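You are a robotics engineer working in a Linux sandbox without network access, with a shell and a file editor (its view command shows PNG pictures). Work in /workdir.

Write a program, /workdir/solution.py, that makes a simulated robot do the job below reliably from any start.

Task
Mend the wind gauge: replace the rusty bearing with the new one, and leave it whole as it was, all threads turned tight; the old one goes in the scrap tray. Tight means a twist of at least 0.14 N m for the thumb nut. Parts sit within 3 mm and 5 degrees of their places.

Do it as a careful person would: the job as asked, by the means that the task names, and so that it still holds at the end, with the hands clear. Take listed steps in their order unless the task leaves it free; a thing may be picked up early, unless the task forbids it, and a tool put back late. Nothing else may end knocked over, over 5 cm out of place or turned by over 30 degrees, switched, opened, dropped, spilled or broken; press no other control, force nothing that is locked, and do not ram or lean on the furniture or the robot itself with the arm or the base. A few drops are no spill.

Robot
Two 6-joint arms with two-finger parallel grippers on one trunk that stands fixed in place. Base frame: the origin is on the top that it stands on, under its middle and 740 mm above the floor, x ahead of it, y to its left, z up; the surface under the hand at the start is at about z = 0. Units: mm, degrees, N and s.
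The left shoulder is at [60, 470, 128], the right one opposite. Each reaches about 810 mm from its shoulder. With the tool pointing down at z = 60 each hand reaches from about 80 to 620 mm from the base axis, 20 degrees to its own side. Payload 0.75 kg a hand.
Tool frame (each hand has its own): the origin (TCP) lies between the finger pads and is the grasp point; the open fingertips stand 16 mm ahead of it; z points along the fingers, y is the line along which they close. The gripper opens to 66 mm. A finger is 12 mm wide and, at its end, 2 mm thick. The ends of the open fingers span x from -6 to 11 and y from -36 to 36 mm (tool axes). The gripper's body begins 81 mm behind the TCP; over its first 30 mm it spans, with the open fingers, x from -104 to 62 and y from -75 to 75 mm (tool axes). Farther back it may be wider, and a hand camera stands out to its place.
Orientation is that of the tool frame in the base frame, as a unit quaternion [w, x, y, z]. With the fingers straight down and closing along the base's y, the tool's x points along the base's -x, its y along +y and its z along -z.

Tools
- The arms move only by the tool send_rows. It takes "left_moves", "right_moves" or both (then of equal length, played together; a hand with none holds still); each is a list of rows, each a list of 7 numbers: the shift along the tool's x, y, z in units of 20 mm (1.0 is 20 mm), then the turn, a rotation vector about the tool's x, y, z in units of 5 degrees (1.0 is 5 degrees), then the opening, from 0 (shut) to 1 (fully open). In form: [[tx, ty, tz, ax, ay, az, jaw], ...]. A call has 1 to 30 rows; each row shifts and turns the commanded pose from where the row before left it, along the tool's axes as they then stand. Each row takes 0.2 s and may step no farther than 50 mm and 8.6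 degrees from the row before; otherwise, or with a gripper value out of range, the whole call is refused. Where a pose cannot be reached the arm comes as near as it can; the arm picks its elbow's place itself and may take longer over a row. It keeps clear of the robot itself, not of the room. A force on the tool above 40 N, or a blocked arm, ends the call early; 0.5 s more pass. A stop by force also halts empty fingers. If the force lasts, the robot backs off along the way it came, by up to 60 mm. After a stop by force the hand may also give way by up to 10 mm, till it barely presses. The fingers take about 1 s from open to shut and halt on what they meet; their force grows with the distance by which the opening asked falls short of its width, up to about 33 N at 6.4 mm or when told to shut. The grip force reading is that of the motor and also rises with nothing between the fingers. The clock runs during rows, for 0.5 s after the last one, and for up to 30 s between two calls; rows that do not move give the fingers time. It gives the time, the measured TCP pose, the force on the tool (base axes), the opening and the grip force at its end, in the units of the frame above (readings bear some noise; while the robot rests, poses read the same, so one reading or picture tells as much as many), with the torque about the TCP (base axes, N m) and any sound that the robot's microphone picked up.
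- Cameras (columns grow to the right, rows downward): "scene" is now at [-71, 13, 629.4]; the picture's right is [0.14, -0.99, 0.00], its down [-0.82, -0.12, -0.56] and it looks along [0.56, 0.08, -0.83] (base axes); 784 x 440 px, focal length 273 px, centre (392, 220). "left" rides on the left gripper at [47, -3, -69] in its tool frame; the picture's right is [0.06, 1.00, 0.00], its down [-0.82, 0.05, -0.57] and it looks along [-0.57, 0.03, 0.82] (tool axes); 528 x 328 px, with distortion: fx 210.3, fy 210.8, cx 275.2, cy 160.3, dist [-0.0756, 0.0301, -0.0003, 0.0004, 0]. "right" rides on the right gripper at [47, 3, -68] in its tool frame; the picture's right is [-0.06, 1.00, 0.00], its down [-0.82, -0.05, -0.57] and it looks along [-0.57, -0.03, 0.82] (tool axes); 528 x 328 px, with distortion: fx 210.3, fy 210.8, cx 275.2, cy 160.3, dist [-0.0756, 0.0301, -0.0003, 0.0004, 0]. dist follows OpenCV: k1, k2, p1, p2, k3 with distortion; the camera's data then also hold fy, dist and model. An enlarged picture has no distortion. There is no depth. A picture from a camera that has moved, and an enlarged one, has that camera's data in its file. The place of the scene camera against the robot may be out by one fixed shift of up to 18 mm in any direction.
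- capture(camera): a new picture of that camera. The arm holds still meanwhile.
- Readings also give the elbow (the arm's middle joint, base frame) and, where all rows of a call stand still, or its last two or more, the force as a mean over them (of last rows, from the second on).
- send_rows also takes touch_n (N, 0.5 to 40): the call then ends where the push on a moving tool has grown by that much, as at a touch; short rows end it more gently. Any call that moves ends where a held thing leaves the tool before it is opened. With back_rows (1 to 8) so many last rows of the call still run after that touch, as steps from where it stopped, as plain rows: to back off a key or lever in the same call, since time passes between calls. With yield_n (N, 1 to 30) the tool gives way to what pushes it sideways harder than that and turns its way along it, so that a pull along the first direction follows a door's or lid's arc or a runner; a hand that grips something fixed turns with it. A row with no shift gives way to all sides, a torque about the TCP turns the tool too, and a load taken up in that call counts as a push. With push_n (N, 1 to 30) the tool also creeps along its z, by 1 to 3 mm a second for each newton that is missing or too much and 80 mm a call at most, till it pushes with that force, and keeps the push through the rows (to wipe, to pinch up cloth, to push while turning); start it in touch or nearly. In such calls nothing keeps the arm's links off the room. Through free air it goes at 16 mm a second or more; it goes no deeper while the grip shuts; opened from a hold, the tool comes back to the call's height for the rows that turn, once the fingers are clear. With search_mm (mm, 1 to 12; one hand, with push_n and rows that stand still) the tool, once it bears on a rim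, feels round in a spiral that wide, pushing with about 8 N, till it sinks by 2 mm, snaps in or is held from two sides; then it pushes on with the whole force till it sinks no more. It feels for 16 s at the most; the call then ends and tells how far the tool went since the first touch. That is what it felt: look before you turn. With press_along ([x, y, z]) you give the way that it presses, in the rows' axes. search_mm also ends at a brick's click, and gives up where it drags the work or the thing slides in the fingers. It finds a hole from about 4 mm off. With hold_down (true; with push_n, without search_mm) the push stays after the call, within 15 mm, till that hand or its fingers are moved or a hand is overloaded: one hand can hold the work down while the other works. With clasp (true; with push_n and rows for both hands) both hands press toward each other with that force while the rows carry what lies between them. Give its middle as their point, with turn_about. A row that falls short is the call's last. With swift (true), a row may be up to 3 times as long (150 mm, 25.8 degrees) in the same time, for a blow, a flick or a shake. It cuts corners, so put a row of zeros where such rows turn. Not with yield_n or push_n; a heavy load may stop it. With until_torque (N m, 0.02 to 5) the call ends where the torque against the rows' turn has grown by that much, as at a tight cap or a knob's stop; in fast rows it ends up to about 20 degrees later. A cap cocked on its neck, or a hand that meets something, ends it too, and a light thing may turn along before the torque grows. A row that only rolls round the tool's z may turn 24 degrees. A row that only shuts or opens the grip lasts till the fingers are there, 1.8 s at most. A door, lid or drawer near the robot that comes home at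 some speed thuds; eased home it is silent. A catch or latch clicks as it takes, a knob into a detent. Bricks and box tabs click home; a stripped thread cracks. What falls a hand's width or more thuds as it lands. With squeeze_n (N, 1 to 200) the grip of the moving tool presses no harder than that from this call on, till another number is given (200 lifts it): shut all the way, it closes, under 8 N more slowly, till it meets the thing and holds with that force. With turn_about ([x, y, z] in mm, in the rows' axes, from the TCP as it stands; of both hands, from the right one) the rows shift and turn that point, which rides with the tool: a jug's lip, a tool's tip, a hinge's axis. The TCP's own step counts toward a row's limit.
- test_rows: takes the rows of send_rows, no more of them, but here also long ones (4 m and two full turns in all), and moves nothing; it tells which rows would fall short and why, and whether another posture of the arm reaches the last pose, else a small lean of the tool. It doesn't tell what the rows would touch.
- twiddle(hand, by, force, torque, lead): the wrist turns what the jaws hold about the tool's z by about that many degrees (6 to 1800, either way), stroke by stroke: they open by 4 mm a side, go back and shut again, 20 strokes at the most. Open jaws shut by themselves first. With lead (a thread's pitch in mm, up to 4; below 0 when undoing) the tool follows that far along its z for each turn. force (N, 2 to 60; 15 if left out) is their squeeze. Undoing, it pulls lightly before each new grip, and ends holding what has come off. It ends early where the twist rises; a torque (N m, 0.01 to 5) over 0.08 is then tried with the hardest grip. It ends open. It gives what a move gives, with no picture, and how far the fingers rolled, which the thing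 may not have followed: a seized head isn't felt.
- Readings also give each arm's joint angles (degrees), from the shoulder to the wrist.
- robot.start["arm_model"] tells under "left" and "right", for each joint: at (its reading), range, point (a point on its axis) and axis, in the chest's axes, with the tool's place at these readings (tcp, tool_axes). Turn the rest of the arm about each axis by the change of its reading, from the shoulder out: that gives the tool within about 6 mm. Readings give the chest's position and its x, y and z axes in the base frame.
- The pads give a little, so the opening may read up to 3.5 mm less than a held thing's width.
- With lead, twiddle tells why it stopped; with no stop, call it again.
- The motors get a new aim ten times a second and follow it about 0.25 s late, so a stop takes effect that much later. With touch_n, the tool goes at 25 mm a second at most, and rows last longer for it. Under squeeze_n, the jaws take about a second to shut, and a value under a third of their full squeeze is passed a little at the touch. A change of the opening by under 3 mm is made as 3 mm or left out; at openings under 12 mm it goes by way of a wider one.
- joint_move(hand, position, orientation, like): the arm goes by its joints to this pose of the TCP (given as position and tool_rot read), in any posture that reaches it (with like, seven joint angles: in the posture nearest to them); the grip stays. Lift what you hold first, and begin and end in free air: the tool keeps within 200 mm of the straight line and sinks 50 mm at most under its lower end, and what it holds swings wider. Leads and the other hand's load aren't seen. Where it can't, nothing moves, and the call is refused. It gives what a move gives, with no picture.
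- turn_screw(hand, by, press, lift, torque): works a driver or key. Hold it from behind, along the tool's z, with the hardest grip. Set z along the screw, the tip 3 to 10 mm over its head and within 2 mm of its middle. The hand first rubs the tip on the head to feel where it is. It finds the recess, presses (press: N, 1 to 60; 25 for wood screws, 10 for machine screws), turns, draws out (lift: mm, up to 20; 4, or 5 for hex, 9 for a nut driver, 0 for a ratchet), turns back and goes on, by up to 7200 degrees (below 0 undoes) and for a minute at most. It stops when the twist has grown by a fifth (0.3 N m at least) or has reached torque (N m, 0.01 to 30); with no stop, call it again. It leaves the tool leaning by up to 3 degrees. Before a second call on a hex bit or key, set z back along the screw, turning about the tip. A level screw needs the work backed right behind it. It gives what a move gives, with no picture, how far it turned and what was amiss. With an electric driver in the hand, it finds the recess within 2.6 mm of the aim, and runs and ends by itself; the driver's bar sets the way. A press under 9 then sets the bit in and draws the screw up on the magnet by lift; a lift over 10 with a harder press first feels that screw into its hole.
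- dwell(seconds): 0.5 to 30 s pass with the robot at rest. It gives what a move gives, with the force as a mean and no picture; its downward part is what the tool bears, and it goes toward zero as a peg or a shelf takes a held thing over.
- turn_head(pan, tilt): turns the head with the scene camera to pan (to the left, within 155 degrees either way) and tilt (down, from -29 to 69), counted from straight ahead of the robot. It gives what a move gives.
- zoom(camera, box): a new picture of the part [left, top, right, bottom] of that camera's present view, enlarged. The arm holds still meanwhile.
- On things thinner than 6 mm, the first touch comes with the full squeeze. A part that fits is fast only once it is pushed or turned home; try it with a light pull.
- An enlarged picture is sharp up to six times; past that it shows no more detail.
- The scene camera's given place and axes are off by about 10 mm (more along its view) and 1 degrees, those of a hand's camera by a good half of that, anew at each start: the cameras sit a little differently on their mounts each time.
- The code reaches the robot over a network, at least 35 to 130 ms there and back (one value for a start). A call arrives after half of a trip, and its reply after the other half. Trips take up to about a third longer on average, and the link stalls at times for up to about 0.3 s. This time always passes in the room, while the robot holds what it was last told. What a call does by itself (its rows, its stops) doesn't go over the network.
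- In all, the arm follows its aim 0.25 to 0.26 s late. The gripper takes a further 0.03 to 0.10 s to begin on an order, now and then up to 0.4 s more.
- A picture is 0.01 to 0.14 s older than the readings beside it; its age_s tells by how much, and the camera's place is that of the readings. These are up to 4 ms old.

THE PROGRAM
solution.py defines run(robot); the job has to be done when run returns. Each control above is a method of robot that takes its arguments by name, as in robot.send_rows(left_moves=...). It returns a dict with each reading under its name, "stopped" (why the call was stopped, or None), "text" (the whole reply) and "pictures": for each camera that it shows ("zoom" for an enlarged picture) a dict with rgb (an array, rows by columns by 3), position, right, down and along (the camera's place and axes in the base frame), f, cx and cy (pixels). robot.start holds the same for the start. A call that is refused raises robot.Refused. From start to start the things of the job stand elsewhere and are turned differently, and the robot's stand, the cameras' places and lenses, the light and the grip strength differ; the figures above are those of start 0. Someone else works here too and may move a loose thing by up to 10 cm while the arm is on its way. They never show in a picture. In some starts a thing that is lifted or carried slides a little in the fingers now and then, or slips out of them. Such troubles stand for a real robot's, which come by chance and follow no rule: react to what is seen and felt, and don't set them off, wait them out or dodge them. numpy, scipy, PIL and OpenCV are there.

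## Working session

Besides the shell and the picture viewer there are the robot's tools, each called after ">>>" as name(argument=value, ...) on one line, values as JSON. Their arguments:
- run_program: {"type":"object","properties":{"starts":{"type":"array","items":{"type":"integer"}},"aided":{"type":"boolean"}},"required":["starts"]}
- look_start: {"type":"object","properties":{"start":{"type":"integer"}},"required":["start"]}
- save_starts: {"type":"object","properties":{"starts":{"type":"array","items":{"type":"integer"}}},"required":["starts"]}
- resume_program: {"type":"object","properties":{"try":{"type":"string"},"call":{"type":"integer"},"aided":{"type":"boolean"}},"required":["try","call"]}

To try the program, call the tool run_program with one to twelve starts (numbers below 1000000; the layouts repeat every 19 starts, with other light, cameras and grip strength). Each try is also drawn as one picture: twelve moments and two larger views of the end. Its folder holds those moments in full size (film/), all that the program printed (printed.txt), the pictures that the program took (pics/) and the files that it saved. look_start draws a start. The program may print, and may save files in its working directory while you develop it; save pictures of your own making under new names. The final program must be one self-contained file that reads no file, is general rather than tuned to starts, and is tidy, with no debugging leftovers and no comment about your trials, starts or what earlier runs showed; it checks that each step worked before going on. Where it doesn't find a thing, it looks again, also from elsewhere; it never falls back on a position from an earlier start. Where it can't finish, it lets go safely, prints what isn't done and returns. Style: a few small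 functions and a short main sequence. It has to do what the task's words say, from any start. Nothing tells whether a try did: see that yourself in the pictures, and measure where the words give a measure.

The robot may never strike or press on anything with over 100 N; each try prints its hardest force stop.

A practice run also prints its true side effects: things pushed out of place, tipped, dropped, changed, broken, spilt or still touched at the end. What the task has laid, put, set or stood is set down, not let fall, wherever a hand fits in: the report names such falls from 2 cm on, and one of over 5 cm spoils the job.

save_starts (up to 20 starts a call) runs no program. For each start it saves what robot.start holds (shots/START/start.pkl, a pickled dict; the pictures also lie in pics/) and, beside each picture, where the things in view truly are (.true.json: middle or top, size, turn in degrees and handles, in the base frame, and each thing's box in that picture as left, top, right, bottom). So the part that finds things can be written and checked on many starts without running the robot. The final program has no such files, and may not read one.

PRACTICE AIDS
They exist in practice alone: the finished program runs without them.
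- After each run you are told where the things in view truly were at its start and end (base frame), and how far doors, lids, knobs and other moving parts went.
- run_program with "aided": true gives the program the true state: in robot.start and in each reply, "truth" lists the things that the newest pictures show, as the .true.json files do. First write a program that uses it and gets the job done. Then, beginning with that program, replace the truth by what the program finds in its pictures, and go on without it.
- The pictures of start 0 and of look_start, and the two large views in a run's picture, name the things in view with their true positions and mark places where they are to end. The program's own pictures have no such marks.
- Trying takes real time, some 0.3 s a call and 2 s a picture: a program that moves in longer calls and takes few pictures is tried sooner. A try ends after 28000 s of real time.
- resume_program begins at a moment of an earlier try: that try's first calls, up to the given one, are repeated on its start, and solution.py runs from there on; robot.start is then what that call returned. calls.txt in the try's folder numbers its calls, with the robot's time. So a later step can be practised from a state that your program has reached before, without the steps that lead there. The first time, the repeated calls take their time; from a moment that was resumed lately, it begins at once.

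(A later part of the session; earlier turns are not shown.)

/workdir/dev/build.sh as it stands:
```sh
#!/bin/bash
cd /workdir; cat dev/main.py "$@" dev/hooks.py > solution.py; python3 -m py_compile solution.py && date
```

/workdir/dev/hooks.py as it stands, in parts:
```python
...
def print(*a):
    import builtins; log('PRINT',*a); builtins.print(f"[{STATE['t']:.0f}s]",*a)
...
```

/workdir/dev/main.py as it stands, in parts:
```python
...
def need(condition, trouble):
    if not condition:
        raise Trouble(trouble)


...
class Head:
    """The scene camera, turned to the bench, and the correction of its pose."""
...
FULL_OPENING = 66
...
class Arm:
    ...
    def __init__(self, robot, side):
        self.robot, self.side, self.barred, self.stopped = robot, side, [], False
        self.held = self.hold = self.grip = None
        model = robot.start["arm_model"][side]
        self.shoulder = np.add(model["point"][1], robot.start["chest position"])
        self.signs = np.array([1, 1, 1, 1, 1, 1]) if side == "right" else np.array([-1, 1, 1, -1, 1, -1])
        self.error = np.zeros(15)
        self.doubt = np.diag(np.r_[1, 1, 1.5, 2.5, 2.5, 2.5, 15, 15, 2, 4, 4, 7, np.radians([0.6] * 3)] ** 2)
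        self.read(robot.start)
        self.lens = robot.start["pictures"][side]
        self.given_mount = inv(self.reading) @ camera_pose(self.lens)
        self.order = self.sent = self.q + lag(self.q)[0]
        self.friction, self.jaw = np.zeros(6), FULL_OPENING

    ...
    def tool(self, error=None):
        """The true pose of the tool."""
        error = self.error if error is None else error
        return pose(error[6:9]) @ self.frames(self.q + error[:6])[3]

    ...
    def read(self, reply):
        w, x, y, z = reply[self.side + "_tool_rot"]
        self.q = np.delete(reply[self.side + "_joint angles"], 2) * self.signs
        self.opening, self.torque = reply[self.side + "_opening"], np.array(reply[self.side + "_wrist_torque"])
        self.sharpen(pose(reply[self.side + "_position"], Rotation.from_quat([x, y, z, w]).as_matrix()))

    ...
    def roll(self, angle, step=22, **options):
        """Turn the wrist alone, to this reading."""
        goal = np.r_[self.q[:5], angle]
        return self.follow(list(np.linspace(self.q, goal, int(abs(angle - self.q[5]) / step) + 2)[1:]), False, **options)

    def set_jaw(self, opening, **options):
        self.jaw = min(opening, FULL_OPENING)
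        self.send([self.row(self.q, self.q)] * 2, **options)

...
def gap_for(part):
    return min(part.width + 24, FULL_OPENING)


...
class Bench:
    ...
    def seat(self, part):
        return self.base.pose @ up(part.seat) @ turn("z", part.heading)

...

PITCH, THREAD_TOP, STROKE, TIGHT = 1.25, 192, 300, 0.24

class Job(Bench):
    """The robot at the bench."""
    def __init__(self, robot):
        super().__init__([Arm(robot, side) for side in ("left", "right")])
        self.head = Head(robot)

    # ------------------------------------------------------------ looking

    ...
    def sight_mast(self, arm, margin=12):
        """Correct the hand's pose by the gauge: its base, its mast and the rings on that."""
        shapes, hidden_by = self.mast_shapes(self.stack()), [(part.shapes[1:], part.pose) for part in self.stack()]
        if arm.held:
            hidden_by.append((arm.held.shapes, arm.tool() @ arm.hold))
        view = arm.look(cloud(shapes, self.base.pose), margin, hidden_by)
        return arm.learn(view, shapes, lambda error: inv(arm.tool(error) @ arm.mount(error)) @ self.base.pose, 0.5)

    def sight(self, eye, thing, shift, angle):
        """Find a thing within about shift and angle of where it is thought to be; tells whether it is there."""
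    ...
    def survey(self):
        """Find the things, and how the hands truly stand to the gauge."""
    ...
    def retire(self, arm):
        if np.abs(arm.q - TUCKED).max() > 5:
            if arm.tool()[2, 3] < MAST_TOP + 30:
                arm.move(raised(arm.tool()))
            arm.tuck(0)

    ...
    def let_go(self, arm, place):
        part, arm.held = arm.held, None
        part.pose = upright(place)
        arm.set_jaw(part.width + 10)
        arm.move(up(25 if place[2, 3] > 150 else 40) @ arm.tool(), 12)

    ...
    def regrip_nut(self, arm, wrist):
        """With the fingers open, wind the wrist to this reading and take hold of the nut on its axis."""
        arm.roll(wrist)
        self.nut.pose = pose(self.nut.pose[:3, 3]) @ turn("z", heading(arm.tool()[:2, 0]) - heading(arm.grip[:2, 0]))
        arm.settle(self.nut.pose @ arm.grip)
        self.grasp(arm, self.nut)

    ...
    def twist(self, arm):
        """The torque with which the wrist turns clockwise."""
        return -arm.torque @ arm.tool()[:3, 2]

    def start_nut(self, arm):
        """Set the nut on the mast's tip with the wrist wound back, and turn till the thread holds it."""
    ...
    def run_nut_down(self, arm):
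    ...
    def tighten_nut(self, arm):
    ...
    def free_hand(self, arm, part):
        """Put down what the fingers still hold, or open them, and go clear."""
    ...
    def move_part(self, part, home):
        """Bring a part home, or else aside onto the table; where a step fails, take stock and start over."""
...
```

```bash
cd /workdir; sed -n 880,1260p dev/main.py; cat dev/hooks.py
```

```text
        S[:3, :3], S[3:, 3] = axes * [shift, shift, min(shift, 2)], axes[:, 2] * np.radians(angle)
        fit = Fit(view, thing.shapes, inv(view.camera) @ thing.pose, S)
        if fit.good():
            thing.pose = view.camera @ fit.pose
        return fit.good()

    def sight_held(self, arm):
        """Find how the part sits in the fingers, where it may have slid."""
        part, axes, fits = arm.held, arm.hold[:3, :3].T, []
        view = arm.look(cloud(part.shapes[:1], arm.tool() @ arm.hold), 24 if part.period else 12)
        for scale in (1, 3, 5):
            S = np.zeros((6, 6))
            S[:3, :3] = axes * [1.5 * scale, 0.5, 1.5 * scale]
            S[3:, 3:] = np.radians(np.c_[4 * scale * axes[:, 1], scale * np.cross(axes[:, 1], [0, 0, 1]),
                                         [0, 0, 3 * scale if part.period else 0]])
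            fits.append(Fit(view, part.shapes, inv(arm.mount()) @ arm.hold, S))
            if fits[-1].good(0.7):
                break
        fit = max(fits, key=lambda fit: fit.quality * fit.good())
        if fit.good():
            arm.hold = arm.mount() @ fit.pose
        return fit.good()

    def locate(self, thing):
        """Look for a thing on the mast and all over the table: with the head, else with each hand from several sides."""
        ways = [turn("z", angle) for angle in range(0, thing.period or 1, 10)]
        for eye, T in [(self.head, None)] + [(arm, T) for arm in self.arms for T in self.lookouts(arm)[:3]]:
            if T is not None:
                self.travel(eye, T)
            thing.pose, view = None, eye.look(TABLE.reshape(-1, 3), 0)
            guesses = likely_poses(view, thing.shapes, ways, self.ground())
            guesses = [guess for guess in guesses if norm((guess - self.base.pose)[:2, 3]) > 30][:6]
            if thing.seat and all(part.seat != thing.seat for part in self.stack()):
                axis = self.base.pose[None, None, :3, 3]
                guesses = likely_poses(view, thing.shapes, [up(thing.seat) @ way for way in ways], axis) + guesses
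            for thing.pose in guesses:
                if self.sight(eye, thing, 1.5 if self.on_mast(thing.pose) else 6, 8):
                    return
        thing.pose = None
        raise Trouble(f"the {thing.name} is nowhere to be seen")

    def lookouts(self, arm):
        """Poses from which a hand sees the gauge from several sides."""
        bearing, poses = arm.coordinates(self.base.pose @ FLIP)[0], []
        for swing, back, height, tilt in ((0, 110, 325, 10), (-50, 60, 280, 0), (50, 60, 280, 10), (0, 90, 250, 30)):
            spot = self.base.pose[:3, 3] - back * turn("z", bearing + swing)[:3, 0] + [0, 0, height]
            inward = (arm.shoulder + [240, 0, 0] - spot) * [1, 1, 0]
            tries = (hand_pose(spot + k * inward, bearing + swing, tilt) for k in np.arange(0, 1, 0.04))
            poses += [T for T in tries if arm.joints(T, 5) is not None][:1]
        return poses

    def calibrate(self, arm):
        """Let a hand find its own fingers, and the gauge from several sides."""
        knows_fingers, sightings = False, 0
        for T in self.lookouts(arm) * 2:
            self.travel(arm, T)
            knows_fingers = knows_fingers or arm.find_fingers()
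            sightings += self.sight_mast(arm, 15 if sightings else 50)
            if knows_fingers and sightings >= 4:
                return
        raise Trouble(f"the {arm.side} hand can't make out the gauge")

    def recentre(self, arm):
        """Shift what the head has found by as much as a hand found it off."""
        shift = pose(arm.error[6:9] * [-1, -1, 0])
        arm.error[6:8] = 0
        self.head.camera, self.leaflet = shift @ self.head.camera, apply(shift, self.leaflet)
        for thing in [self.base, *self.stack()]:
            thing.pose = shift @ thing.pose

    def survey(self):
        """Find the things, and how the hands truly stand to the gauge."""
        for arm in self.arms:
            self.retire(arm)
        need(any(self.find_gauge() for _ in range(3)), "the gauge isn't seen")
        self.leaflet = find_leaflet(self.head.look(TABLE.reshape(-1, 3), 150))
        far, near = sorted(self.arms, key=lambda arm: -norm(arm.shoulder - self.base.pose[:3, 3]))
        for thing in self.stack():
            if thing.period:
                self.locate(thing)
        self.calibrate(far)
        self.recentre(far)
        self.retire(far)
        self.locate(self.tray)
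        self.calibrate(near)
        for part in self.stack():
            if part.period:
                self.sight(near, part, 0.7, 3)
                part.heading = heading((inv(self.base.pose) @ part.pose)[:2, 0])
        self.locate(self.new)

    # ------------------------------------------------------------ moving

    def retire(self, arm):
        if np.abs(arm.q - TUCKED).max() > 5:
            if arm.tool()[2, 3] < MAST_TOP + 30:
                arm.move(raised(arm.tool()))
            arm.tuck(0)

    def make_room(self, arm):
        for other in self.arms:
            if other is not arm:
                self.retire(other)

    def travel(self, arm, T):
        """Go up, across and down to T, with the other arm out of the way and clear of the leaflet."""
        self.make_room(arm)
        need(arm.joints(T) is not None, f"the {arm.side} arm can't reach {T[:3, 3].round()}")
        over = apart(pose((0, 0, T[2, 3] - arm.tool()[2, 3])) @ arm.tool(), T, 60) < 25
        for waypoint in [T] if over else [raised(arm.tool()), raised(T), T]:
            q, path = arm.joints(waypoint), arm.path(arm.tool(), waypoint, 25)
            if q is None or np.abs(q - arm.q).max() < 1:
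                continue
            across = norm((waypoint - arm.tool())[:2, 3]) > 40
            if path is None or across and min(norm(self.leaflet - arm.frames(p)[3][:3, 3], axis=1).min() for p in path) < 110:
                arm.tuck(q[0])
                arm.swing(q)
            else:
                need(arm.move(waypoint), f"the {arm.side} arm was stopped")

    def plan(self, part, goal):
        for _ in range(15):
            arm, grip, place = self.next_leg(part, goal)
            self.make_room(arm)
            if arm.allows(part.pose @ grip) and arm.allows(place @ grip):
                return arm, grip, place
        raise Trouble(f"the {part.name} is out of reach")

    # ------------------------------------------------------------ taking

    def reach_for(self, arm, part):
        """Bring the open fingers round a part."""
        arm.jaw, gone = gap_for(part), f"the {part.name} isn't where it was"
        self.travel(arm, up(25 if part.pose[2, 3] > 150 else 50) @ part.pose @ arm.grip)
        if self.on_mast(part.pose):
            need(self.sight_mast(arm) and self.sight(arm, part, 0.7, 4), gone)
        else:
            need(self.sight(arm, part, 6, 6), gone)
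            arm.settle(up(22) @ upright(part.pose) @ arm.grip, 2)
            need(self.sight(arm, part, 2, 3), gone)
        arm.settle(upright(part.pose) @ arm.grip)

    def grasp(self, arm, part):
        arm.hold = inv(arm.tool()) @ part.pose
        arm.hold[1, 3] = 0
        arm.set_jaw(0)
        need(abs(arm.opening - part.width + 1.5) < 4, f"the fingers missed the {part.name}")
        arm.held, part.pose = part, None

    def comes_up(self, arm):
        """Pull lightly; tells whether the held part comes along."""
        before = arm.tool()
        arm.move(up(8) @ before, 4, free=False)
        return arm.tool()[2, 3] - before[2, 3] > 3

    def lift(self, arm):
        need(arm.move(raised(arm.tool()), 12, free=False) and arm.opening > 12, f"the {arm.held.name} slipped out")

    def take(self, arm, part, grip):
        arm.grip = grip
        self.reach_for(arm, part)
        if part is self.nut and self.on_mast(part.pose):
            self.unscrew(arm)
        else:
            self.grasp(arm, part)
        self.lift(arm)
        need(self.sight_held(arm), f"the {part.name} isn't seen in the fingers")

    # ------------------------------------------------------------ putting

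    def hover(self, arm, goals, height):
        """Bring the held part over the handiest of the goals, anew where it slides; gives that goal."""
        for _ in range(4):
            hold, goal = arm.hold, self.handiest(arm, goals)
            self.travel(arm, up(height) @ goal @ inv(hold))
            need(self.sight_held(arm) or not self.on_mast(goal), f"the {arm.held.name} isn't seen in the fingers")
            if apart(hold, arm.hold, 40) < 3:
                return goal
        raise Trouble(f"the {arm.held.name} keeps sliding")

    def lower(self, arm, goal):
        """Lower the held part onto what lies at the goal, till the hand stays behind its order."""
        for depth in (2.5, 6.5, 10.5):
            T = up(-depth) @ goal @ inv(arm.hold)
            if not arm.move(T, 8, free=False) or arm.tool()[2, 3] - T[2, 3] > 1.8:
                break
        need((arm.tool() @ arm.hold - goal)[2, 3] < 12, f"the {arm.held.name} doesn't go down")

    def let_go(self, arm, place):
        part, arm.held = arm.held, None
        part.pose = upright(place)
        arm.set_jaw(part.width + 10)
        arm.move(up(25 if place[2, 3] > 150 else 40) @ arm.tool(), 12)

    def set_down(self, arm, goals):
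        part, goal = arm.held, self.hover(arm, goals, 30)
        arm.settle(up(10) @ goal @ inv(arm.hold), 2.5)
        self.lower(arm, goal)
        self.let_go(arm, goal)
        need(self.sight(arm, part, 3, 4), f"the {part.name} isn't where it was put")

    def set_in_tray(self, arm):
        self.hover(arm, alike(self.old, self.goal(self.old)), 70)
        need(self.sight(arm, self.tray, 8, 5), "the tray isn't where it was")
        self.set_down(arm, alike(self.old, self.goal(self.old)))

    def aim_at_mast(self, arm, goals):
        """Bring the held part's bore just over the mast's tip; gives the goal below."""
        goal = self.hover(arm, goals, MAST_TOP + 12 - arm.held.seat)
        over = up(MAST_TOP + 10 - arm.held.seat) @ goal
        for _ in range(2):
            need(self.sight_mast(arm), "the gauge isn't seen")
            arm.settle(over @ inv(arm.hold), 1)
        need(self.sight_held(arm), f"the {arm.held.name} isn't seen in the fingers")
        arm.settle(up(-6) @ over @ inv(arm.hold), 0.8)
        return goal

    def thread_on(self, arm, goals):
        """Pass the held part's bore over the mast's tip, anew where it catches; gives the goal below."""
        for _ in range(3):
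            goal = self.aim_at_mast(arm, goals)
            T = up(MAST_TOP - 13 - arm.held.seat) @ goal @ inv(arm.hold)
            if arm.move(T, 3, free=False) and arm.tool()[2, 3] - T[2, 3] < 5:
                return goal
            self.lift(arm)
        raise Trouble(f"the {arm.held.name} doesn't go on the mast")

    def slide_on(self, arm, goals):
        part, goal = arm.held, self.thread_on(arm, goals)
        arm.move(up(4) @ goal @ inv(arm.hold), 8, free=False)
        need(arm.opening > 12, f"the {part.name} slipped out")
        self.lower(arm, goal)
        self.let_go(arm, goal)
        need(self.sight_mast(arm) and self.sight(arm, part, 1, 4), f"the {part.name} isn't on its seat")

    def put(self, arm, place):
        if self.on_mast(place) and arm.held is self.nut:
            self.screw_on(arm)
        elif self.on_mast(place):
            self.slide_on(arm, alike(arm.held, place))
        elif self.in_tray(place):
            self.set_in_tray(arm)
        else:
            self.set_down(arm, alike(arm.held, place))

    # ------------------------------------------------------------ the nut

    def regrip_nut(self, arm, wrist):
        """With the fingers open, wind the wrist to this reading and take hold of the nut on its axis."""
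        arm.roll(wrist)
        self.nut.pose = pose(self.nut.pose[:3, 3]) @ turn("z", heading(arm.tool()[:2, 0]) - heading(arm.grip[:2, 0]))
        arm.settle(self.nut.pose @ arm.grip)
        self.grasp(arm, self.nut)

    def release_nut(self, arm, height):
        arm.held, self.nut.pose = None, self.base.pose @ up(np.clip(height, self.nut.seat, THREAD_TOP))
        arm.set_jaw(self.nut.width + 10)

    def unscrew(self, arm):
        for _ in range(14):
            height = self.nut.pose[2, 3]
            self.regrip_nut(arm, STROKE / 2)
            arm.move(up(2) @ arm.tool(), free=False)
            arm.roll(-STROKE / 2)
            if self.comes_up(arm):
                return
            self.release_nut(arm, height + PITCH * STROKE / 360)
        raise Trouble("the nut doesn't come off")

    def twist(self, arm):
        """The torque with which the wrist turns clockwise."""
        return -arm.torque @ arm.tool()[:3, 2]

    def start_nut(self, arm):
        """Set the nut on the mast's tip with the wrist wound back, and turn till the thread holds it."""
        yaw = arm.coordinates(self.base.pose @ FLIP)[0] + STROKE / 2 - heading(-inv(arm.hold)[:2, 0])
        goal = self.aim_at_mast(arm, [(pose(self.seat(self.nut)[:3, 3]) @ turn("z", yaw - less), less) for less in (0, 20)])
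        need(lean(arm.hold @ FLIP) < 4, "the nut sits askew in the fingers")
        self.lower(arm, up(THREAD_TOP - self.nut.seat) @ goal)
        arm.roll(STROKE / 2, 10)
        need(not self.comes_up(arm), "the nut doesn't take the thread")
        self.release_nut(arm, THREAD_TOP - PITCH * STROKE / 360)

    def run_nut_down(self, arm):
        for _ in range(14):
            height = self.nut.pose[2, 3]
            self.regrip_nut(arm, -STROKE / 2)
            arm.move(up(-1.5) @ arm.tool(), free=False)
            runs = arm.roll(STROKE / 2, 10, until_torque=0.1)
            self.release_nut(arm, height - PITCH * (arm.q[5] + STROKE / 2) / 360)
            if not runs:
                return
        raise Trouble("the nut doesn't come to a stop")

    def tighten_nut(self, arm):
        arm.roll(-60)
        idle = np.mean([arm.roll(angle) and self.twist(arm) for angle in (-55, -50, -45)])
        self.regrip_nut(arm, -40)
        for angle in range(-36, 60, 4):
            arm.roll(angle)
            if self.twist(arm) - idle > TIGHT:
                break
        self.let_go(arm, self.seat(self.nut))

    def screw_on(self, arm):
        self.start_nut(arm)
        self.run_nut_down(arm)
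        self.tighten_nut(arm)
        need(self.sight_mast(arm) and self.sight(arm, self.nut, 1.5, 0), "the nut isn't on its seat")

    # ------------------------------------------------------------ steps of the job

    def goal(self, part):
        return self.tray.pose @ up(4) if part is self.old else self.seat(part)

    def in_tray(self, place):
        return np.all(np.abs((inv(self.tray.pose) @ place)[:2, 3]) < (50, 35))

    def is_home(self, part):
        if part.pose is None:
            return False
        if part is self.old:
            return self.in_tray(part.pose)
        off = inv(self.seat(part)) @ part.pose
        return norm(off[:3, 3]) < 2.5 and (not part.period or abs(wrap(heading(off[:2, 0]), part.period)) < 3)

    def free_hand(self, arm, part):
        """Put down what the fingers still hold, or open them, and go clear."""
        if arm.held:
            arm.set_jaw(0)
            if arm.opening > 12 and self.comes_up(arm):
                self.lift(arm)
                self.sight_held(arm)
                self.set_down(arm, self.free_spots(arm.held))
            arm.held = None
        if arm.jaw < gap_for(part):
            arm.set_jaw(gap_for(part))
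        self.retire(arm)

    def recover(self, part):
        for arm in sorted(self.arms, key=lambda arm: arm.tool()[2, 3]):
            self.free_hand(arm, part)
        self.locate(part)
        self.locate(self.tray)

    def move_part(self, part, home):
        """Bring a part home, or else aside onto the table; where a step fails, take stock and start over."""
        troubled = False
        for _ in range(9):
            try:
                if troubled:
                    self.recover(part)
                    troubled = False
                if self.is_home(part) if home else not self.on_mast(part.pose):
                    return
                arm, grip, place = self.plan(part, self.goal(part) if home else None)
                self.take(arm, part, grip)
                self.put(arm, place)
            except Trouble as trouble:
                print(f"Starting over: {trouble}.")
                troubled = True
        raise Trouble(f"the {part.name} can't be moved to its place")


def run(robot):
    job = Job(robot)
    upper_parts = job.parts[2:]
    steps = [(part, False) for part in upper_parts[::-1]] + [(part, True) for part in [job.old, job.new, *upper_parts]]
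    try:
        job.survey()
        for part, home in steps:
            job.move_part(part, home)
    except Trouble as trouble:
        print(f"Not done: {trouble}.")
    for arm in job.arms:
        job.retire(arm)

# ======== dev hooks ========
import pickle, time, traceback
np.set_printoptions(precision=2, suppress=True, linewidth=200)
TRACE=[]; FITS=[]; STATE={'n':0,'tag':'','t':0}
_LOGF=open('log.txt','w')
import builtins
def log(*a): builtins.print(f"[{STATE['t']:.0f}s c{STATE['n']}]",*a,file=_LOGF,flush=True)
def tw(A,B):
    x=twist_between(A,B); return np.r_[x[:3],np.degrees(x[3:])]
class Spy:
    def __init__(s,r): s._r=r; s.start=r.start; s.Refused=r.Refused
    def __getattr__(s,m):
        def f(**k):
            STATE['n']+=1
            r=getattr(s._r,m)(**k); STATE['t']=r.get('time_s',STATE['t']); STATE['last']=r
            if r.get('pictures') and r.get('truth'): STATE['truth']=r['truth']
            TRACE.append((STATE['n'],m,k,{a:b for a,b in r.items() if a!='pictures'}))
            ex=[l for l in r['text'].split('\n') if not l.startswith(('left_','right_','time_s','chest','head','left joints','right joints'))]
            if m not in('zoom','capture','test_rows') and (ex or r['stopped']): log('  !',m,r['stopped'],ex)
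            return r
        return f
_fit=Fit.__init__
def _fit2(s,view,shapes,T,S):
    _fit(s,view,shapes,T,S)
    k=len(FITS); name='+'.join(dict.fromkeys(str(x.colour) for x in shapes))[:30]
    im=view.rgb[:,:,::-1].copy()
    for TT,col,sp in ((T,(255,0,255),12),(s.pose,(0,255,0),6)):
        P,_=view.edges(shapes,TT,sp)
        for u in view.project(P): cv2.circle(im,tuple(int(v) for v in np.rint(u*8)),6,col,-1,cv2.LINE_AA,3)
    cv2.putText(im,f'{k} q{s.quality:.2f} c{s.colour:.2f}',(3,im.shape[0]-6),0,0.5,(255,255,0))
    cv2.imwrite(f'fit{k:03d}.jpg',im,[1,85])
    FITS.append(dict(k=k,call=STATE['n'],name=name,f=view.f,centre=view.centre,camera=view.camera,tool=view.tool,gap=view.gap,T=T,S=S,pose=s.pose,q=s.quality,c=s.colour,png=cv2.imencode('.png',view.rgb)[1],arms={a.side:(a.q.copy(),a.error.copy(),a.mount()) for a in ARMS},
        blockers=[TT for sh,TT in view.blockers]))
    log(f'  fit{k} {name} q={s.quality:.2f} c={s.colour:.2f} d={tw(T,s.pose)} |z|={norm(getattr(s,"z",0)):.1f}')
Fit.__init__=_fit2
ARMS=[]
_ai=Arm.__init__
def _ai2(s,*a): _ai(s,*a); ARMS.append(s)
Arm.__init__=_ai2
_mv=Arm.move
def _mv2(s,T,*a,**k):
    r=_mv(s,T,*a,**k); l=STATE['last']
    log(f'  move {s.side[0]} {s.coordinates(T).round(1)} miss {s.tool()[:3,3]-T[:3,3]} {norm(tw(s.tool(),T)[3:]):.1f}deg F {np.array(l.get(s.side+"_contact_force"))} o{s.opening}', '' if r else 'STOPPED')
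    return r
Arm.move=_mv2
_rl=Arm.roll
def _rl2(s,*a,**k):
    r=_rl(s,*a,**k); l=STATE['last']; log(f"  roll {s.q[5]:.1f} z {s.tool()[2,3]:.1f} o{s.opening} F {l[s.side+'_contact_force']} Tz {s.torque@s.tool()[:3,2]:.2f}", '' if r else 'STOPPED'); return r
Arm.roll=_rl2
def _logged(cls,name):
    f=getattr(cls,name)
    def g(s,*a,**k):
        log('>',name,*[getattr(x,'name',getattr(x,'side','')) for x in a]); return f(s,*a,**k)
    setattr(cls,name,g)
for _n in ('calibrate','reach_for','grasp','lift','lower','let_go','set_down','set_in_tray','thread_on','aim_at_mast','slide_on','unscrew','start_nut','run_nut_down','tighten_nut','locate','recover','free_hand','hover'):
    if hasattr(Job,_n): _logged(Job,_n)
NAMES={'vane':'wind vane','spacer':'long spacer','bush':'brass bush','rotor':'cup rotor','hood':'rain hood','nut':'thumb nut','tray':'scrap tray'}
def tru(name):
    for t in STATE.get('truth',[]):
        if t['name']==NAMES.get(name,name) and 'centre' in t: return t['centre'],t['yaw'],t['tilt']
def print(*a):
    import builtins; log('PRINT',*a); builtins.print(f"[{STATE['t']:.0f}s]",*a)
def save_state(J):
    d=dict(i=STATE.get('i',0),things={t.name:(t.pose,t.heading) for t in J.things},leaflet=J.leaflet,head={k:v for k,v in J.head.__dict__.items() if k!='robot'},
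        arms=[{k:(v.name if k=='held' and v else v) for k,v in a.__dict__.items() if k!='robot'} for a in J.arms])
    pickle.dump(d,open(f'state{STATE["n"]:03d}.pkl','wb'))
RESUME=globals().get('RESUME')
if RESUME:
    def _init(J,robot):
        d=pickle.load(open(RESUME,'rb')); arms=[]
        for ad in d['arms']:
            a=Arm.__new__(Arm); a.__dict__.update(ad); a.robot=robot; arms.append(a); ARMS.append(a)
        Bench.__init__(J,arms); J.leaflet=d['leaflet']; J.head=Head.__new__(Head); J.head.__dict__.update(d['head']); J.head.robot=robot
        for t in J.things: t.pose,t.heading=d['things'][t.name]
        STATE['n']=int(RESUME[-7:-4]); STATE['first']=d['i']
    Job.__init__=_init; Job.survey=lambda J:None
_mp=Job.move_part
def _mp2(J,part,home):
    STATE['i']=STATE.get('i',-1)+1
    if STATE['i']<STATE.get('first',0): return
    save_state(J); log('====',part.name,'home' if home else 'aside'); _mp(J,part,home)
    log('done',part.name,part.pose[:3,3],round(heading(part.pose[:2,0]),1),'truth',tru(part.name))
Job.move_part=_mp2
_pl=Job.plan
def _pl2(J,part,goal):
    t=time.process_time(); a,g,p=_pl(J,part,goal); log('plan',a.side,f'tilt {180-lean(g):.0f}',part.pose[:3,3],'->',p[:3,3],f'barred {len(a.barred)} cpu {time.process_time()-t:.1f}'); return a,g,p
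Job.plan=_pl2
_sh=Job.sight_held
def _sh2(J,arm):
    r=_sh(J,arm); log('hold',r,tw(inv(arm.grip),arm.hold),'o',arm.opening,'truth',tru(arm.held.name)); return r
Job.sight_held=_sh2
_run=run
def run(robot):
    t0=time.time()
    try: _run(Spy(robot))
    except Exception: log(traceback.format_exc()); print(traceback.format_exc()[-600:])
    finally:
        pickle.dump(dict(trace=TRACE,fits=FITS,start={k:v for k,v in robot.start.items()}),open('trace.pkl','wb')); log('real',time.time()-t0,'cpu',time.process_time())
```

```bash
cd /workdir; ls runs; cat dev/p2.py; for d in runs/017*; do echo $d; grep -E "roll|PRINT|>" $d/log.txt | tail -120 | cut -c1-110; done | tail -150
```

```text
002_start0
003_start4
004_start4
005_start16
005_start4
006_start16
007_start16
007_start4
008_start4
009_start4
010_start4
011_start4
012_start16
012_start4
013_start16
013_start4
014_start0
014_start10
015_start0
015_start10
015_start6
015_start7
016_start10
016_start4
017_start23

def run(robot):
    J=Job(robot); J.survey(); nut=J.nut
    arm,grip,place=J.plan(nut,None); arm.grip=grip; J.reach_for(arm,nut)
    def steps(angles,tag):
        out=[]
        for a in angles: arm.roll(a); out.append(f'{arm.q[5]:.1f}:{J.twist(arm):.2f}')
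        log('STEPS',tag,' '.join(out),tru('nut'))
    for k,(back,step,ut) in enumerate([(150,10,0.1),(200,10,0.04),(120,5,0.06),(170,15,0.05)]):
        J.regrip_nut(arm,100); log('NUT',tru('nut')); steps(np.r_[100-np.arange(1,5),96-np.arange(1,9)*5.],'undo')
        arm.roll(100-back); log('NUT loose',tru('nut')); J.release_nut(arm,184.5)
        J.regrip_nut(arm,-150); arm.move(up(-1.5)@arm.tool(),free=False); arm.roll(150,step,until_torque=ut); log('STOP',step,ut,back,arm.q[5]+150,J.twist(arm),tru('nut'))
        if k%2: steps(arm.q[5]+np.arange(1,7)*1.5,'on')
        J.release_nut(arm,184)
    J.regrip_nut(arm,100); log('NUT',tru('nut')); steps(np.r_[100-np.arange(1,5),96-np.arange(1,9)*5.],'undo')
runs/017_start23
[10s c9] > locate vane
[10s c11] > locate rotor
[10s c13] > calibrate right
[48s c26] > locate tray
[48s c28] > calibrate left
[69s c39] > locate new bearing
[69s c43] plan left tilt 0 [272.91 110.48 184.  ] -> [440. 150.   0.] barred 0 cpu 0.5
[69s c43] > reach_for left nut
[81s c48]   roll 99.5 z 202.5 o52.0 F [5.1, -9.0, 1.9] Tz -0.14 
[82s c49] > grasp left nut
[85s c51]   roll 99.5 z 203.8 o25.0 F [-2.7, 4.4, 0.6] Tz 0.32 
[86s c52]   roll 98.5 z 203.8 o25.0 F [-3.6, 7.4, 1.1] Tz 0.39 
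[86s c53]   roll 97.4 z 203.8 o25.0 F [-3.6, 6.6, 0.2] Tz 0.33 
[88s c54]   roll 96.6 z 203.9 o25.0 F [-1.0, -0.1, 0.0] Tz 0.31 
[88s c55]   roll 91.7 z 203.9 o25.0 F [1.8, -3.9, 5.4] Tz 0.37 
[89s c56]   roll 86.5 z 203.9 o25.0 F [-1.4, 2.1, 0.1] Tz 0.29 
[90s c57]   roll 81.4 z 203.9 o25.0 F [-4.0, 8.0, -1.0] Tz 0.28 
[91s c58]   roll 76.1 z 203.9 o25.0 F [-2.2, 3.4, -0.5] Tz 0.19 
[92s c59]   roll 71.0 z 203.9 o25.0 F [-2.1, 2.7, 0.7] Tz 0.14 
[93s c60]   roll 65.9 z 203.9 o25.0 F [-6.3, 10.5, -0.5] Tz 0.15 
[94s c61]   roll 61.2 z 204.0 o25.0 F [-5.0, 6.6, 0.0] Tz 0.17 
[95s c62]   roll 56.2 z 204.0 o25.0 F [-3.8, 5.8, 0.4] Tz 0.15 
[97s c63]   roll -49.7 z 204.7 o25.0 F [-1.1, 0.9, 3.2] Tz 0.14 
[100s c65]   roll -150.1 z 204.5 o37.9 F [-0.5, 0.4, 0.9] Tz 0.07 
[101s c66] > grasp left nut
[108s c69]   roll -6.7 z 203.5 o25.0 F [-1.2, 3.7, 0.2] Tz 0.32 STOPPED
[111s c71]   roll 98.9 z 203.6 o37.9 F [1.5, -1.5, 0.3] Tz -0.10 
[114s c74] > grasp left nut
[116s c76]   roll 99.2 z 201.9 o26.6 F [4.7, -9.7, 3.9] Tz -0.13 
[117s c77]   roll 97.6 z 201.9 o26.6 F [6.6, -11.2, 4.5] Tz 0.26 
[118s c78]   roll 96.6 z 201.9 o26.6 F [5.0, -10.4, 5.0] Tz 0.26 
[119s c79]   roll 95.7 z 201.9 o26.6 F [4.0, -6.8, 1.5] Tz 0.26 
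[120s c80]   roll 90.8 z 201.9 o26.6 F [2.9, -6.8, 0.2] Tz 0.17 
[121s c81]   roll 85.6 z 201.9 o26.6 F [4.5, -9.6, 1.9] Tz 0.13 
[122s c82]   roll 80.6 z 201.9 o26.6 F [4.3, -7.4, 0.3] Tz 0.13 
[123s c83]   roll 75.6 z 201.9 o26.6 F [5.0, -12.0, 3.2] Tz 0.12 
[124s c84]   roll 70.3 z 201.9 o26.6 F [4.2, -9.1, 0.3] Tz 0.10 
[125s c85]   roll 65.6 z 202.0 o26.6 F [3.3, -7.3, 0.0] Tz 0.12 
[126s c86]   roll 60.2 z 202.0 o26.6 F [2.9, -7.5, 1.3] Tz 0.11 
[127s c87]   roll 55.3 z 202.0 o26.6 F [4.5, -8.3, 0.9] Tz 0.11 
[129s c88]   roll -100.5 z 202.5 o26.6 F [2.4, -6.1, 1.8] Tz 0.11 
[132s c90]   roll -150.8 z 202.4 o38.6 F [3.9, -6.0, 2.9] Tz 0.10 
[136s c94] > grasp left nut
[143s c97]   roll 61.4 z 202.8 o25.4 F [1.7, -1.6, 2.3] Tz 0.19 STOPPED
[144s c98]   roll 61.5 z 202.8 o25.4 F [0.4, -1.0, 1.5] Tz -0.36 
[145s c99]   roll 62.9 z 202.8 o25.4 F [-3.6, 5.8, 1.1] Tz -0.54 
[146s c100]   roll 64.1 z 202.8 o25.6 F [-2.2, 3.2, -0.3] Tz -0.57 
[147s c101]   roll 65.9 z 202.7 o25.8 F [2.6, -4.6, 4.1] Tz -0.61 
[148s c102]   roll 67.2 z 202.7 o25.8 F [2.3, -4.7, 4.2] Tz -0.60 
[149s c103]   roll 69.0 z 202.7 o25.8 F [1.4, -2.2, 2.8] Tz -0.56 
[151s c105]   roll 99.1 z 202.7 o37.8 F [-3.5, 8.0, -4.5] Tz -0.08 
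[156s c110] > grasp left nut
[158s c112]   roll 98.8 z 203.2 o25.0 F [0.3, -0.6, 0.2] Tz 0.11 
[159s c113]   roll 98.7 z 203.2 o25.0 F [0.9, -0.1, 0.3] Tz 0.34 
[160s c114]   roll 97.8 z 203.2 o25.0 F [2.7, -4.5, 0.4] Tz 0.36 
[161s c115]   roll 96.7 z 203.2 o25.0 F [0.3, -0.1, 0.3] Tz 0.38 
[162s c116]   roll 91.9 z 203.2 o25.0 F [0.2, -1.0, -0.6] Tz 0.38 
[163s c117]   roll 86.6 z 203.2 o25.0 F [-0.7, 0.1, -0.5] Tz 0.31 
[164s c118]   roll 81.8 z 203.2 o25.0 F [-2.2, 2.1, -2.8] Tz 0.27 
[165s c119]   roll 76.6 z 203.3 o25.0 F [-1.3, 2.2, -2.0] Tz 0.21 
[166s c120]   roll 71.3 z 203.3 o25.0 F [2.4, -4.1, 0.3] Tz 0.13 
[167s c121]   roll 66.2 z 203.4 o25.0 F [3.5, -6.4, 1.3] Tz 0.08 
[168s c122]   roll 61.4 z 203.4 o25.0 F [4.9, -9.9, 3.9] Tz 0.16 
[169s c123]   roll 56.1 z 203.3 o25.0 F [-1.5, -0.3, -1.1] Tz 0.14 
[170s c124]   roll -19.8 z 203.7 o25.0 F [2.8, -7.5, 2.1] Tz 0.15 
[174s c126]   roll -149.8 z 202.8 o37.9 F [6.0, -10.1, 2.6] Tz 0.07 
[177s c129] > grasp left nut
[185s c132]   roll -41.5 z 203.3 o25.1 F [-1.3, 4.2, 0.4] Tz 0.23 STOPPED
[188s c134]   roll 99.7 z 203.5 o38.1 F [-0.8, 0.4, -0.4] Tz -0.10 
[189s c135] > grasp left nut
[191s c137]   roll 98.7 z 202.1 o25.8 F [-3.6, 5.0, 0.0] Tz 0.10 
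[192s c138]   roll 97.7 z 202.1 o25.4 F [-4.9, 8.1, 0.0] Tz 0.13 
[193s c139]   roll 96.7 z 202.1 o25.3 F [-5.9, 8.9, 0.3] Tz 0.12 
[194s c140]   roll 95.7 z 202.1 o25.1 F [-5.4, 8.6, 0.4] Tz 0.14 
[195s c141]   roll 91.1 z 202.1 o25.0 F [-4.0, 9.4, -0.2] Tz 0.36 
[196s c142]   roll 86.2 z 202.1 o25.0 F [-5.5, 9.4, -0.1] Tz 0.35 
[197s c143]   roll 81.3 z 202.1 o25.0 F [-3.6, 6.6, 0.3] Tz 0.27 
[198s c144]   roll 76.0 z 202.1 o25.0 F [-4.6, 9.4, 0.6] Tz 0.19 
[199s c145]   roll 70.9 z 202.1 o25.0 F [-3.7, 7.0, 0.4] Tz 0.15 
[200s c146]   roll 66.1 z 202.2 o25.0 F [-5.5, 6.7, 0.7] Tz 0.13 
[201s c147]   roll 61.1 z 202.2 o25.0 F [-1.8, 3.4, 1.8] Tz 0.15 
[202s c148]   roll 56.2 z 202.2 o25.0 F [-2.8, 3.3, 1.2] Tz 0.18 
[204s c149]   roll -70.2 z 202.4 o25.0 F [-3.1, 4.4, 2.9] Tz 0.12 
[207s c151]   roll -150.1 z 202.5 o37.9 F [-0.7, 2.6, -0.9] Tz 0.12 
[209s c153] > grasp left nut
[214s c156]   roll 19.8 z 204.8 o25.9 F [0.9, -2.4, 4.6] Tz 0.20 STOPPED
[215s c157]   roll 20.0 z 204.7 o25.8 F [-1.7, 0.5, -1.3] Tz -0.43 
[216s c158]   roll 21.0 z 204.8 o25.9 F [0.1, -2.7, 4.1] Tz -0.67 
[217s c159]   roll 22.5 z 204.8 o25.9 F [0.6, -0.1, 1.4] Tz -0.62 
[218s c160]   roll 23.9 z 205.0 o25.9 F [-2.7, 2.8, 0.3] Tz -0.60 
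[219s c161]   roll 25.7 z 205.0 o26.1 F [-0.3, 0.7, 0.3] Tz -0.58 
[220s c162]   roll 27.6 z 204.9 o25.9 F [-2.2, 4.3, 0.5] Tz -0.23 
[222s c164]   roll 99.5 z 205.0 o37.9 F [-3.5, 4.5, -3.3] Tz -0.10 
[224s c166] > grasp left nut
[226s c168]   roll 98.6 z 202.6 o25.0 F [0.4, 0.8, 4.5] Tz 0.35 
[227s c169]   roll 98.1 z 202.6 o25.0 F [-1.7, 5.4, 0.5] Tz 0.39 
[228s c170]   roll 97.1 z 202.6 o25.0 F [-1.5, 5.0, -0.7] Tz 0.38 
[229s c171]   roll 96.0 z 202.6 o25.0 F [-3.5, 9.0, 0.0] Tz 0.36 
[230s c172]   roll 91.1 z 202.6 o25.0 F [-0.6, 5.1, 2.0] Tz 0.38 
[231s c173]   roll 86.0 z 202.6 o25.0 F [-1.4, 4.4, 1.4] Tz 0.32 
[232s c174]   roll 81.0 z 202.6 o25.0 F [-0.5, 3.7, 4.3] Tz 0.22 
[233s c175]   roll 75.8 z 202.6 o25.0 F [0.0, 2.5, 5.7] Tz 0.18 
[234s c176]   roll 70.8 z 202.6 o25.0 F [-1.2, 5.6, 3.7] Tz 0.17 
[235s c177]   roll 65.8 z 202.6 o25.0 F [-4.7, 10.2, 0.4] Tz 0.19 
[236s c178]   roll 60.9 z 202.6 o25.0 F [-2.1, 6.5, 2.0] Tz 0.13 
[237s c179]   roll 55.4 z 202.6 o25.0 F [0.5, 2.5, 4.6] Tz 0.13 
```

```bash
cd /workdir; cp dev/main.py dev/main_v3.py; python3 - <<'EOF'
s=open('dev/main.py').read()
def rep(a,b):
    global s
    assert s.count(a)==1,(s.count(a),a)
    s=s.replace(a,b)
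rep("PITCH, THREAD_TOP, STROKE, TIGHT = 1.25, 192, 300, 0.24","PITCH, THREAD_TOP, STROKE, TIGHT = 1.25, 192, 300, 0.14")
rep("""        self.head = Head(robot)

""","""        self.head, self.tight = Head(robot), False

""")
rep("""    def tighten_nut(self, arm):
        arm.roll(-60)
        idle = np.mean([arm.roll(angle) and self.twist(arm) for angle in (-55, -50, -45)])
        self.regrip_nut(arm, -40)
        for angle in range(-36, 60, 4):
            arm.roll(angle)
            if self.twist(arm) - idle > TIGHT:
                break
        self.let_go(arm, self.seat(self.nut))

    def screw_on(self, arm):
        self.start_nut(arm)
        self.run_nut_down(arm)
        self.tighten_nut(arm)
        need(self.sight_mast(arm) and self.sight(arm, self.nut, 1.5, 0), "the nut isn't on its seat")
""",'''    def tighten_nut(self, arm):
        """Turn on in small steps, up to twice the twist asked for; gives the twist beyond the wrist's friction."""
        arm.roll(-60)
        idle = np.mean([self.twist(arm, angle) for angle in (-55, -50, -45)])
        self.regrip_nut(arm, -40)
        twists = [0]
        for angle in range(-38, 60, 2):
            twists.append(self.twist(arm, angle) - idle)
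            if np.mean(twists[-2:]) > 2 * TIGHT:
                break
        self.let_go(arm, self.seat(self.nut))
        return np.convolve(twists, [0.5, 0.5]).max()

    def screw_on(self, arm):
        self.start_nut(arm)
        self.run_nut_down(arm)
        self.tight = self.tighten_nut(arm) > 1.5 * TIGHT
        need(self.tight, "the nut doesn't get tight")
        need(self.sight_mast(arm) and self.sight(arm, self.nut, 1.5, 0), "the nut isn't on its seat")
''')
rep('''    def twist(self, arm):
        """The torque with which the wrist turns clockwise."""
        return''','''    def twist(self, arm, angle):
        """Turn the wrist clockwise to this reading; gives the torque that it takes."""
        arm.roll(angle)
        return''')
rep("""        if part.pose is None:
            return False
        if part is self.old:""","""        if part.pose is None or part is self.nut and not self.tight:
            return False
        if part is self.old:""")
rep('''def run(robot):
    job = Job(robot)
    upper_parts = job.parts[2:]
    steps = [(part, False) for part in upper_parts[::-1]] + [(part, True) for part in [job.old, job.new, *upper_parts]]
    try:
        job.survey()
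        for part, home in steps:
            job.move_part(part, home)
    except Trouble as trouble:
        print(f"Not done: {trouble}.")
    for arm in job.arms:
        job.retire(arm)
''','''    def leave(self):
        """Set down whatever is still held, and draw both hands clear."""
        for arm in sorted(self.arms, key=lambda arm: arm.tool()[2, 3]) * 3:
            try:
                self.free_hand(arm)
            except Trouble as trouble:
                print(f"The {arm.side} hand isn't clear yet: {trouble}.")


def run(robot):
    job = Job(robot)
    upper_parts = job.parts[2:]
    steps = [(part, False) for part in upper_parts[::-1]] + [(part, True) for part in [job.old, job.new, *upper_parts]]
    try:
        job.survey()
        while steps:
            job.move_part(*steps[0])
            steps.pop(0)
        print("The wind gauge is mended.")
    except Trouble as trouble:
        undone = [f"{'put the ' + part.name + ' in its place' if home else 'take off the ' + part.name}" for part, home in steps]
        print(f"Giving up: {trouble}. Not done: {', '.join(undone)}.")
    job.leave()
''')
rep('''    def free_hand(self, arm, part):''','''    def free_hand(self, arm):''')
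rep('''            arm.held = None
        if arm.jaw < gap_for(part):
            arm.set_jaw(gap_for(part))
''','''            arm.held = None
        if arm.jaw == 0:
            arm.set_jaw(arm.gap)
''')
rep("self.free_hand(arm, part)","self.free_hand(arm)")
rep('''        arm.jaw, gone = gap_for(part), f"the {part.name} isn't where it was"
''','''        arm.jaw = arm.gap = gap_for(part)
        gone = f"the {part.name} isn't where it was"
''')
rep("self.friction, self.jaw = np.zeros(6), FULL_OPENING","self.friction, self.jaw, self.gap = np.zeros(6), FULL_OPENING, FULL_OPENING")
open('dev/main.py','w').write(s)
EOF
dev/build.sh
```

```text
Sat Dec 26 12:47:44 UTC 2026
```

>>> run_program(starts=[19,28,25,26], aided=true)

```text
start 19: the program ran to its end; ended at 464 s after 301 calls; force stops 0; side effects: none; picture: runs/018_start19/film.png
truly, at the start (base frame, mm): new bearing middle [34.0, 307.0, 7.0], turned 136.0 degrees; wind vane middle [276.0, 166.0, 97.0], turned -90.0 degrees; long spacer middle [276.0, 160.0, 114.0], turned -90.0 degrees; brass bush middle [276.0, 160.0, 136.0], turned -90.0 degrees; cup rotor middle [274.0, 145.0, 162.0], turned -90.0 degrees; rain hood middle [276.0, 160.0, 174.0], turned -90.0 degrees; thumb nut middle [276.0, 160.0, 192.0], turned -90.0 degrees; rusty bearing middle [276.0, 160.0, 67.0], turned -90.0 degrees; scrap tray top [226.0, -170.0, 4.0], turned -90.0 degrees; leaflet middle [520.0, 423.0, 133.0], turned -75.0 degrees; scrap tray middle [226.0, -170.0, 15.0], turned -90.0 degrees
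truly, at the end (base frame, mm): new bearing middle [-28.0, 331.0, 7.0], turned 136.0 degrees; wind vane middle [141.0, -62.0, 23.0], turned -159.0 degrees; long spacer middle [137.0, 89.0, 16.0], turned -131.0 degrees; brass bush middle [137.0, 206.0, 6.0], turned -133.0 degrees; cup rotor middle [424.0, 47.0, 20.0], turned -140.0 degrees; rain hood middle [288.0, 357.0, 8.0], turned -95.0 degrees; thumb nut middle [197.0, 27.0, 9.0], turned -32.0 degrees; rusty bearing middle [231.0, -170.0, 11.0], turned 23.0 degrees; scrap tray top [226.0, -170.0, 4.0], turned -90.0 degrees; leaflet middle [520.0, 423.0, 133.0], turned -75.0 degrees
[423s] Starting over: the new bearing isn't where it was.
[438s] Starting over: there is no way to move the new bearing.
[438s] Starting over: there is no way to move the new bearing.
[438s] Starting over: there is no way to move the new bearing.
[438s] Starting over: there is no way to move the new bearing.
[438s] Starting over: there is no way to move the new bearing.
[438s] Starting over: there is no way to move the new bearing.
[438s] Starting over: there is no way to move the new bearing.
[438s] Starting over: there is no way to move the new bearing.
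[438s] Giving up: the new bearing can't be moved to its place. Not done: put the new bearing in its place, put the vane in its place, put the spacer in its place, put the bush in its place, put the rotor in its place, put the hood in its place, put the nut in its place.

start 28: the program ran to its end; ended at 633 s after 393 calls; force stops 0; side effects: none; picture: runs/018_start28/film.png
truly, at the start (base frame, mm): new bearing middle [142.0, 289.0, 7.0], turned 145.0 degrees; wind vane middle [326.0, -34.0, 97.0], turned -90.0 degrees; long spacer middle [326.0, -40.0, 114.0], turned -90.0 degrees; brass bush middle [326.0, -40.0, 136.0], turned -90.0 degrees; cup rotor middle [324.0, -55.0, 162.0], turned -90.0 degrees; rain hood middle [326.0, -40.0, 174.0], turned -90.0 degrees; thumb nut middle [326.0, -40.0, 192.0], turned -90.0 degrees; rusty bearing middle [326.0, -40.0, 67.0], turned -90.0 degrees; scrap tray top [276.0, -370.0, 4.0], turned -90.0 degrees; leaflet middle [510.0, 403.0, 133.0], turned -81.0 degrees; scrap tray middle [276.0, -370.0, 15.0], turned -90.0 degrees
truly, at the end (base frame, mm): new bearing middle [142.0, 289.0, 7.0], turned 145.0 degrees; wind vane middle [481.0, -357.0, 23.0], turned -140.0 degrees; long spacer middle [175.0, -214.0, 16.0], turned -70.0 degrees; brass bush middle [264.0, -183.0, 6.0], turned -91.0 degrees; cup rotor middle [428.0, -215.0, 20.0], turned -160.0 degrees; rain hood middle [172.0, -125.0, 8.0], turned -110.0 degrees; thumb nut middle [414.0, -332.0, 9.0], turned -44.0 degrees; rusty bearing middle [279.0, -372.0, 11.0], turned -141.0 degrees; scrap tray top [276.0, -373.0, 4.0], turned -90.0 degrees; scrap tray middle [276.0, -373.0, 15.0], turned -90.0 degrees; leaflet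 middle [510.0, 403.0, 133.0], turned -81.0 degrees
[407s] Starting over: the new bearing isn't where it was.
[434s] Starting over: the new bearing isn't where it was.
[461s] Starting over: the new bearing isn't where it was.
[488s] Starting over: the new bearing isn't where it was.
[514s] Starting over: the new bearing isn't where it was.
[541s] Starting over: the new bearing isn't where it was.
[567s] Starting over: the new bearing isn't where it was.
[593s] Starting over: the new bearing isn't where it was.
[619s] Starting over: the new bearing isn't where it was.
[619s] Giving up: the new bearing can't be moved to its place. Not done: put the new bearing in its place, put the vane in its place, put the spacer in its place, put the bush in its place, put the rotor in its place, put the hood in its place, put the nut in its place.

start 25: the program ran to its end; ended at 849 s after 595 calls; force stops 0; side effects: none; picture: runs/018_start25/film.png
truly, at the start (base frame, mm): new bearing middle [394.0, 121.0, 7.0], turned 10.0 degrees; wind vane middle [226.0, 166.0, 97.0], turned -90.0 degrees; long spacer middle [226.0, 160.0, 114.0], turned -90.0 degrees; brass bush middle [226.0, 160.0, 136.0], turned -90.0 degrees; cup rotor middle [224.0, 145.0, 162.0], turned -90.0 degrees; rain hood middle [226.0, 160.0, 174.0], turned -90.0 degrees; thumb nut middle [226.0, 160.0, 192.0], turned -90.0 degrees; rusty bearing middle [226.0, 160.0, 67.0], turned -90.0 degrees; scrap tray top [176.0, -170.0, 4.0], turned -90.0 degrees; leaflet middle [505.0, 444.0, 133.0], turned -86.0 degrees
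truly, at the end (base frame, mm): new bearing middle [227.0, 160.0, 67.0], turned 8.0 degrees; wind vane middle [226.0, 166.0, 97.0], turned -90.0 degrees; long spacer middle [227.0, 160.0, 114.0], turned -77.0 degrees; brass bush middle [227.0, 160.0, 136.0], turned 9.0 degrees; cup rotor middle [224.0, 144.0, 162.0], turned -89.0 degrees; rain hood middle [226.0, 160.0, 174.0], turned -20.0 degrees; thumb nut middle [226.0, 160.0, 192.0], turned 146.0 degrees; rusty bearing middle [176.0, -170.0, 11.0], turned -1.0 degrees; scrap tray top [176.0, -170.0, 4.0], turned -90.0 degrees; leaflet middle [505.0, 444.0, 133.0], turned -86.0 degrees
[537s] Starting over: the bush slipped out.
[840s] The wind gauge is mended.

start 26: the program ran to its end; ended at 1268 s after 886 calls; force stops 0; side effects: none; picture: runs/018_start26/film.png
truly, at the start (base frame, mm): new bearing middle [169.0, 380.0, 7.0], turned -35.0 degrees; wind vane middle [226.0, 66.0, 97.0], turned -90.0 degrees; long spacer middle [226.0, 60.0, 114.0], turned -90.0 degrees; brass bush middle [226.0, 60.0, 136.0], turned -90.0 degrees; cup rotor middle [224.0, 45.0, 162.0], turned -90.0 degrees; rain hood middle [226.0, 60.0, 174.0], turned -90.0 degrees; thumb nut middle [226.0, 60.0, 192.0], turned -90.0 degrees; rusty bearing middle [226.0, 60.0, 67.0], turned -90.0 degrees; scrap tray top [176.0, -270.0, 4.0], turned -90.0 degrees; leaflet middle [419.0, 496.0, 133.0], turned -80.0 degrees; scrap tray middle [176.0, -270.0, 15.0], turned -90.0 degrees
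truly, at the end (base frame, mm): new bearing middle [226.0, 60.0, 67.0], turned 125.0 degrees; wind vane middle [226.0, 66.0, 97.0], turned -91.0 degrees; long spacer middle [226.0, 60.0, 114.0], turned -81.0 degrees; brass bush middle [226.0, 60.0, 136.0], turned -94.0 degrees; cup rotor middle [214.0, 69.0, 162.0], turned 149.0 degrees; rain hood middle [226.0, 60.0, 174.0], turned -41.0 degrees; thumb nut middle [226.0, 60.0, 192.0], turned 138.0 degrees; rusty bearing middle [183.0, -270.0, 11.0], turned 11.0 degrees; scrap tray top [176.0, -270.0, 4.0], turned -90.0 degrees; leaflet middle [419.0, 496.0, 133.0], turned -80.0 degrees; scrap tray middle [176.0, -270.0, 15.0], turned -90.0 degrees
[675s] Starting over: the gauge isn't seen.
[735s] Starting over: the gauge isn't seen.
[797s] Starting over: the gauge isn't seen.
[868s] Starting over: the gauge isn't seen.
[1000s] Starting over: the hood doesn't go down.
[1259s] The wind gauge is mended.
```

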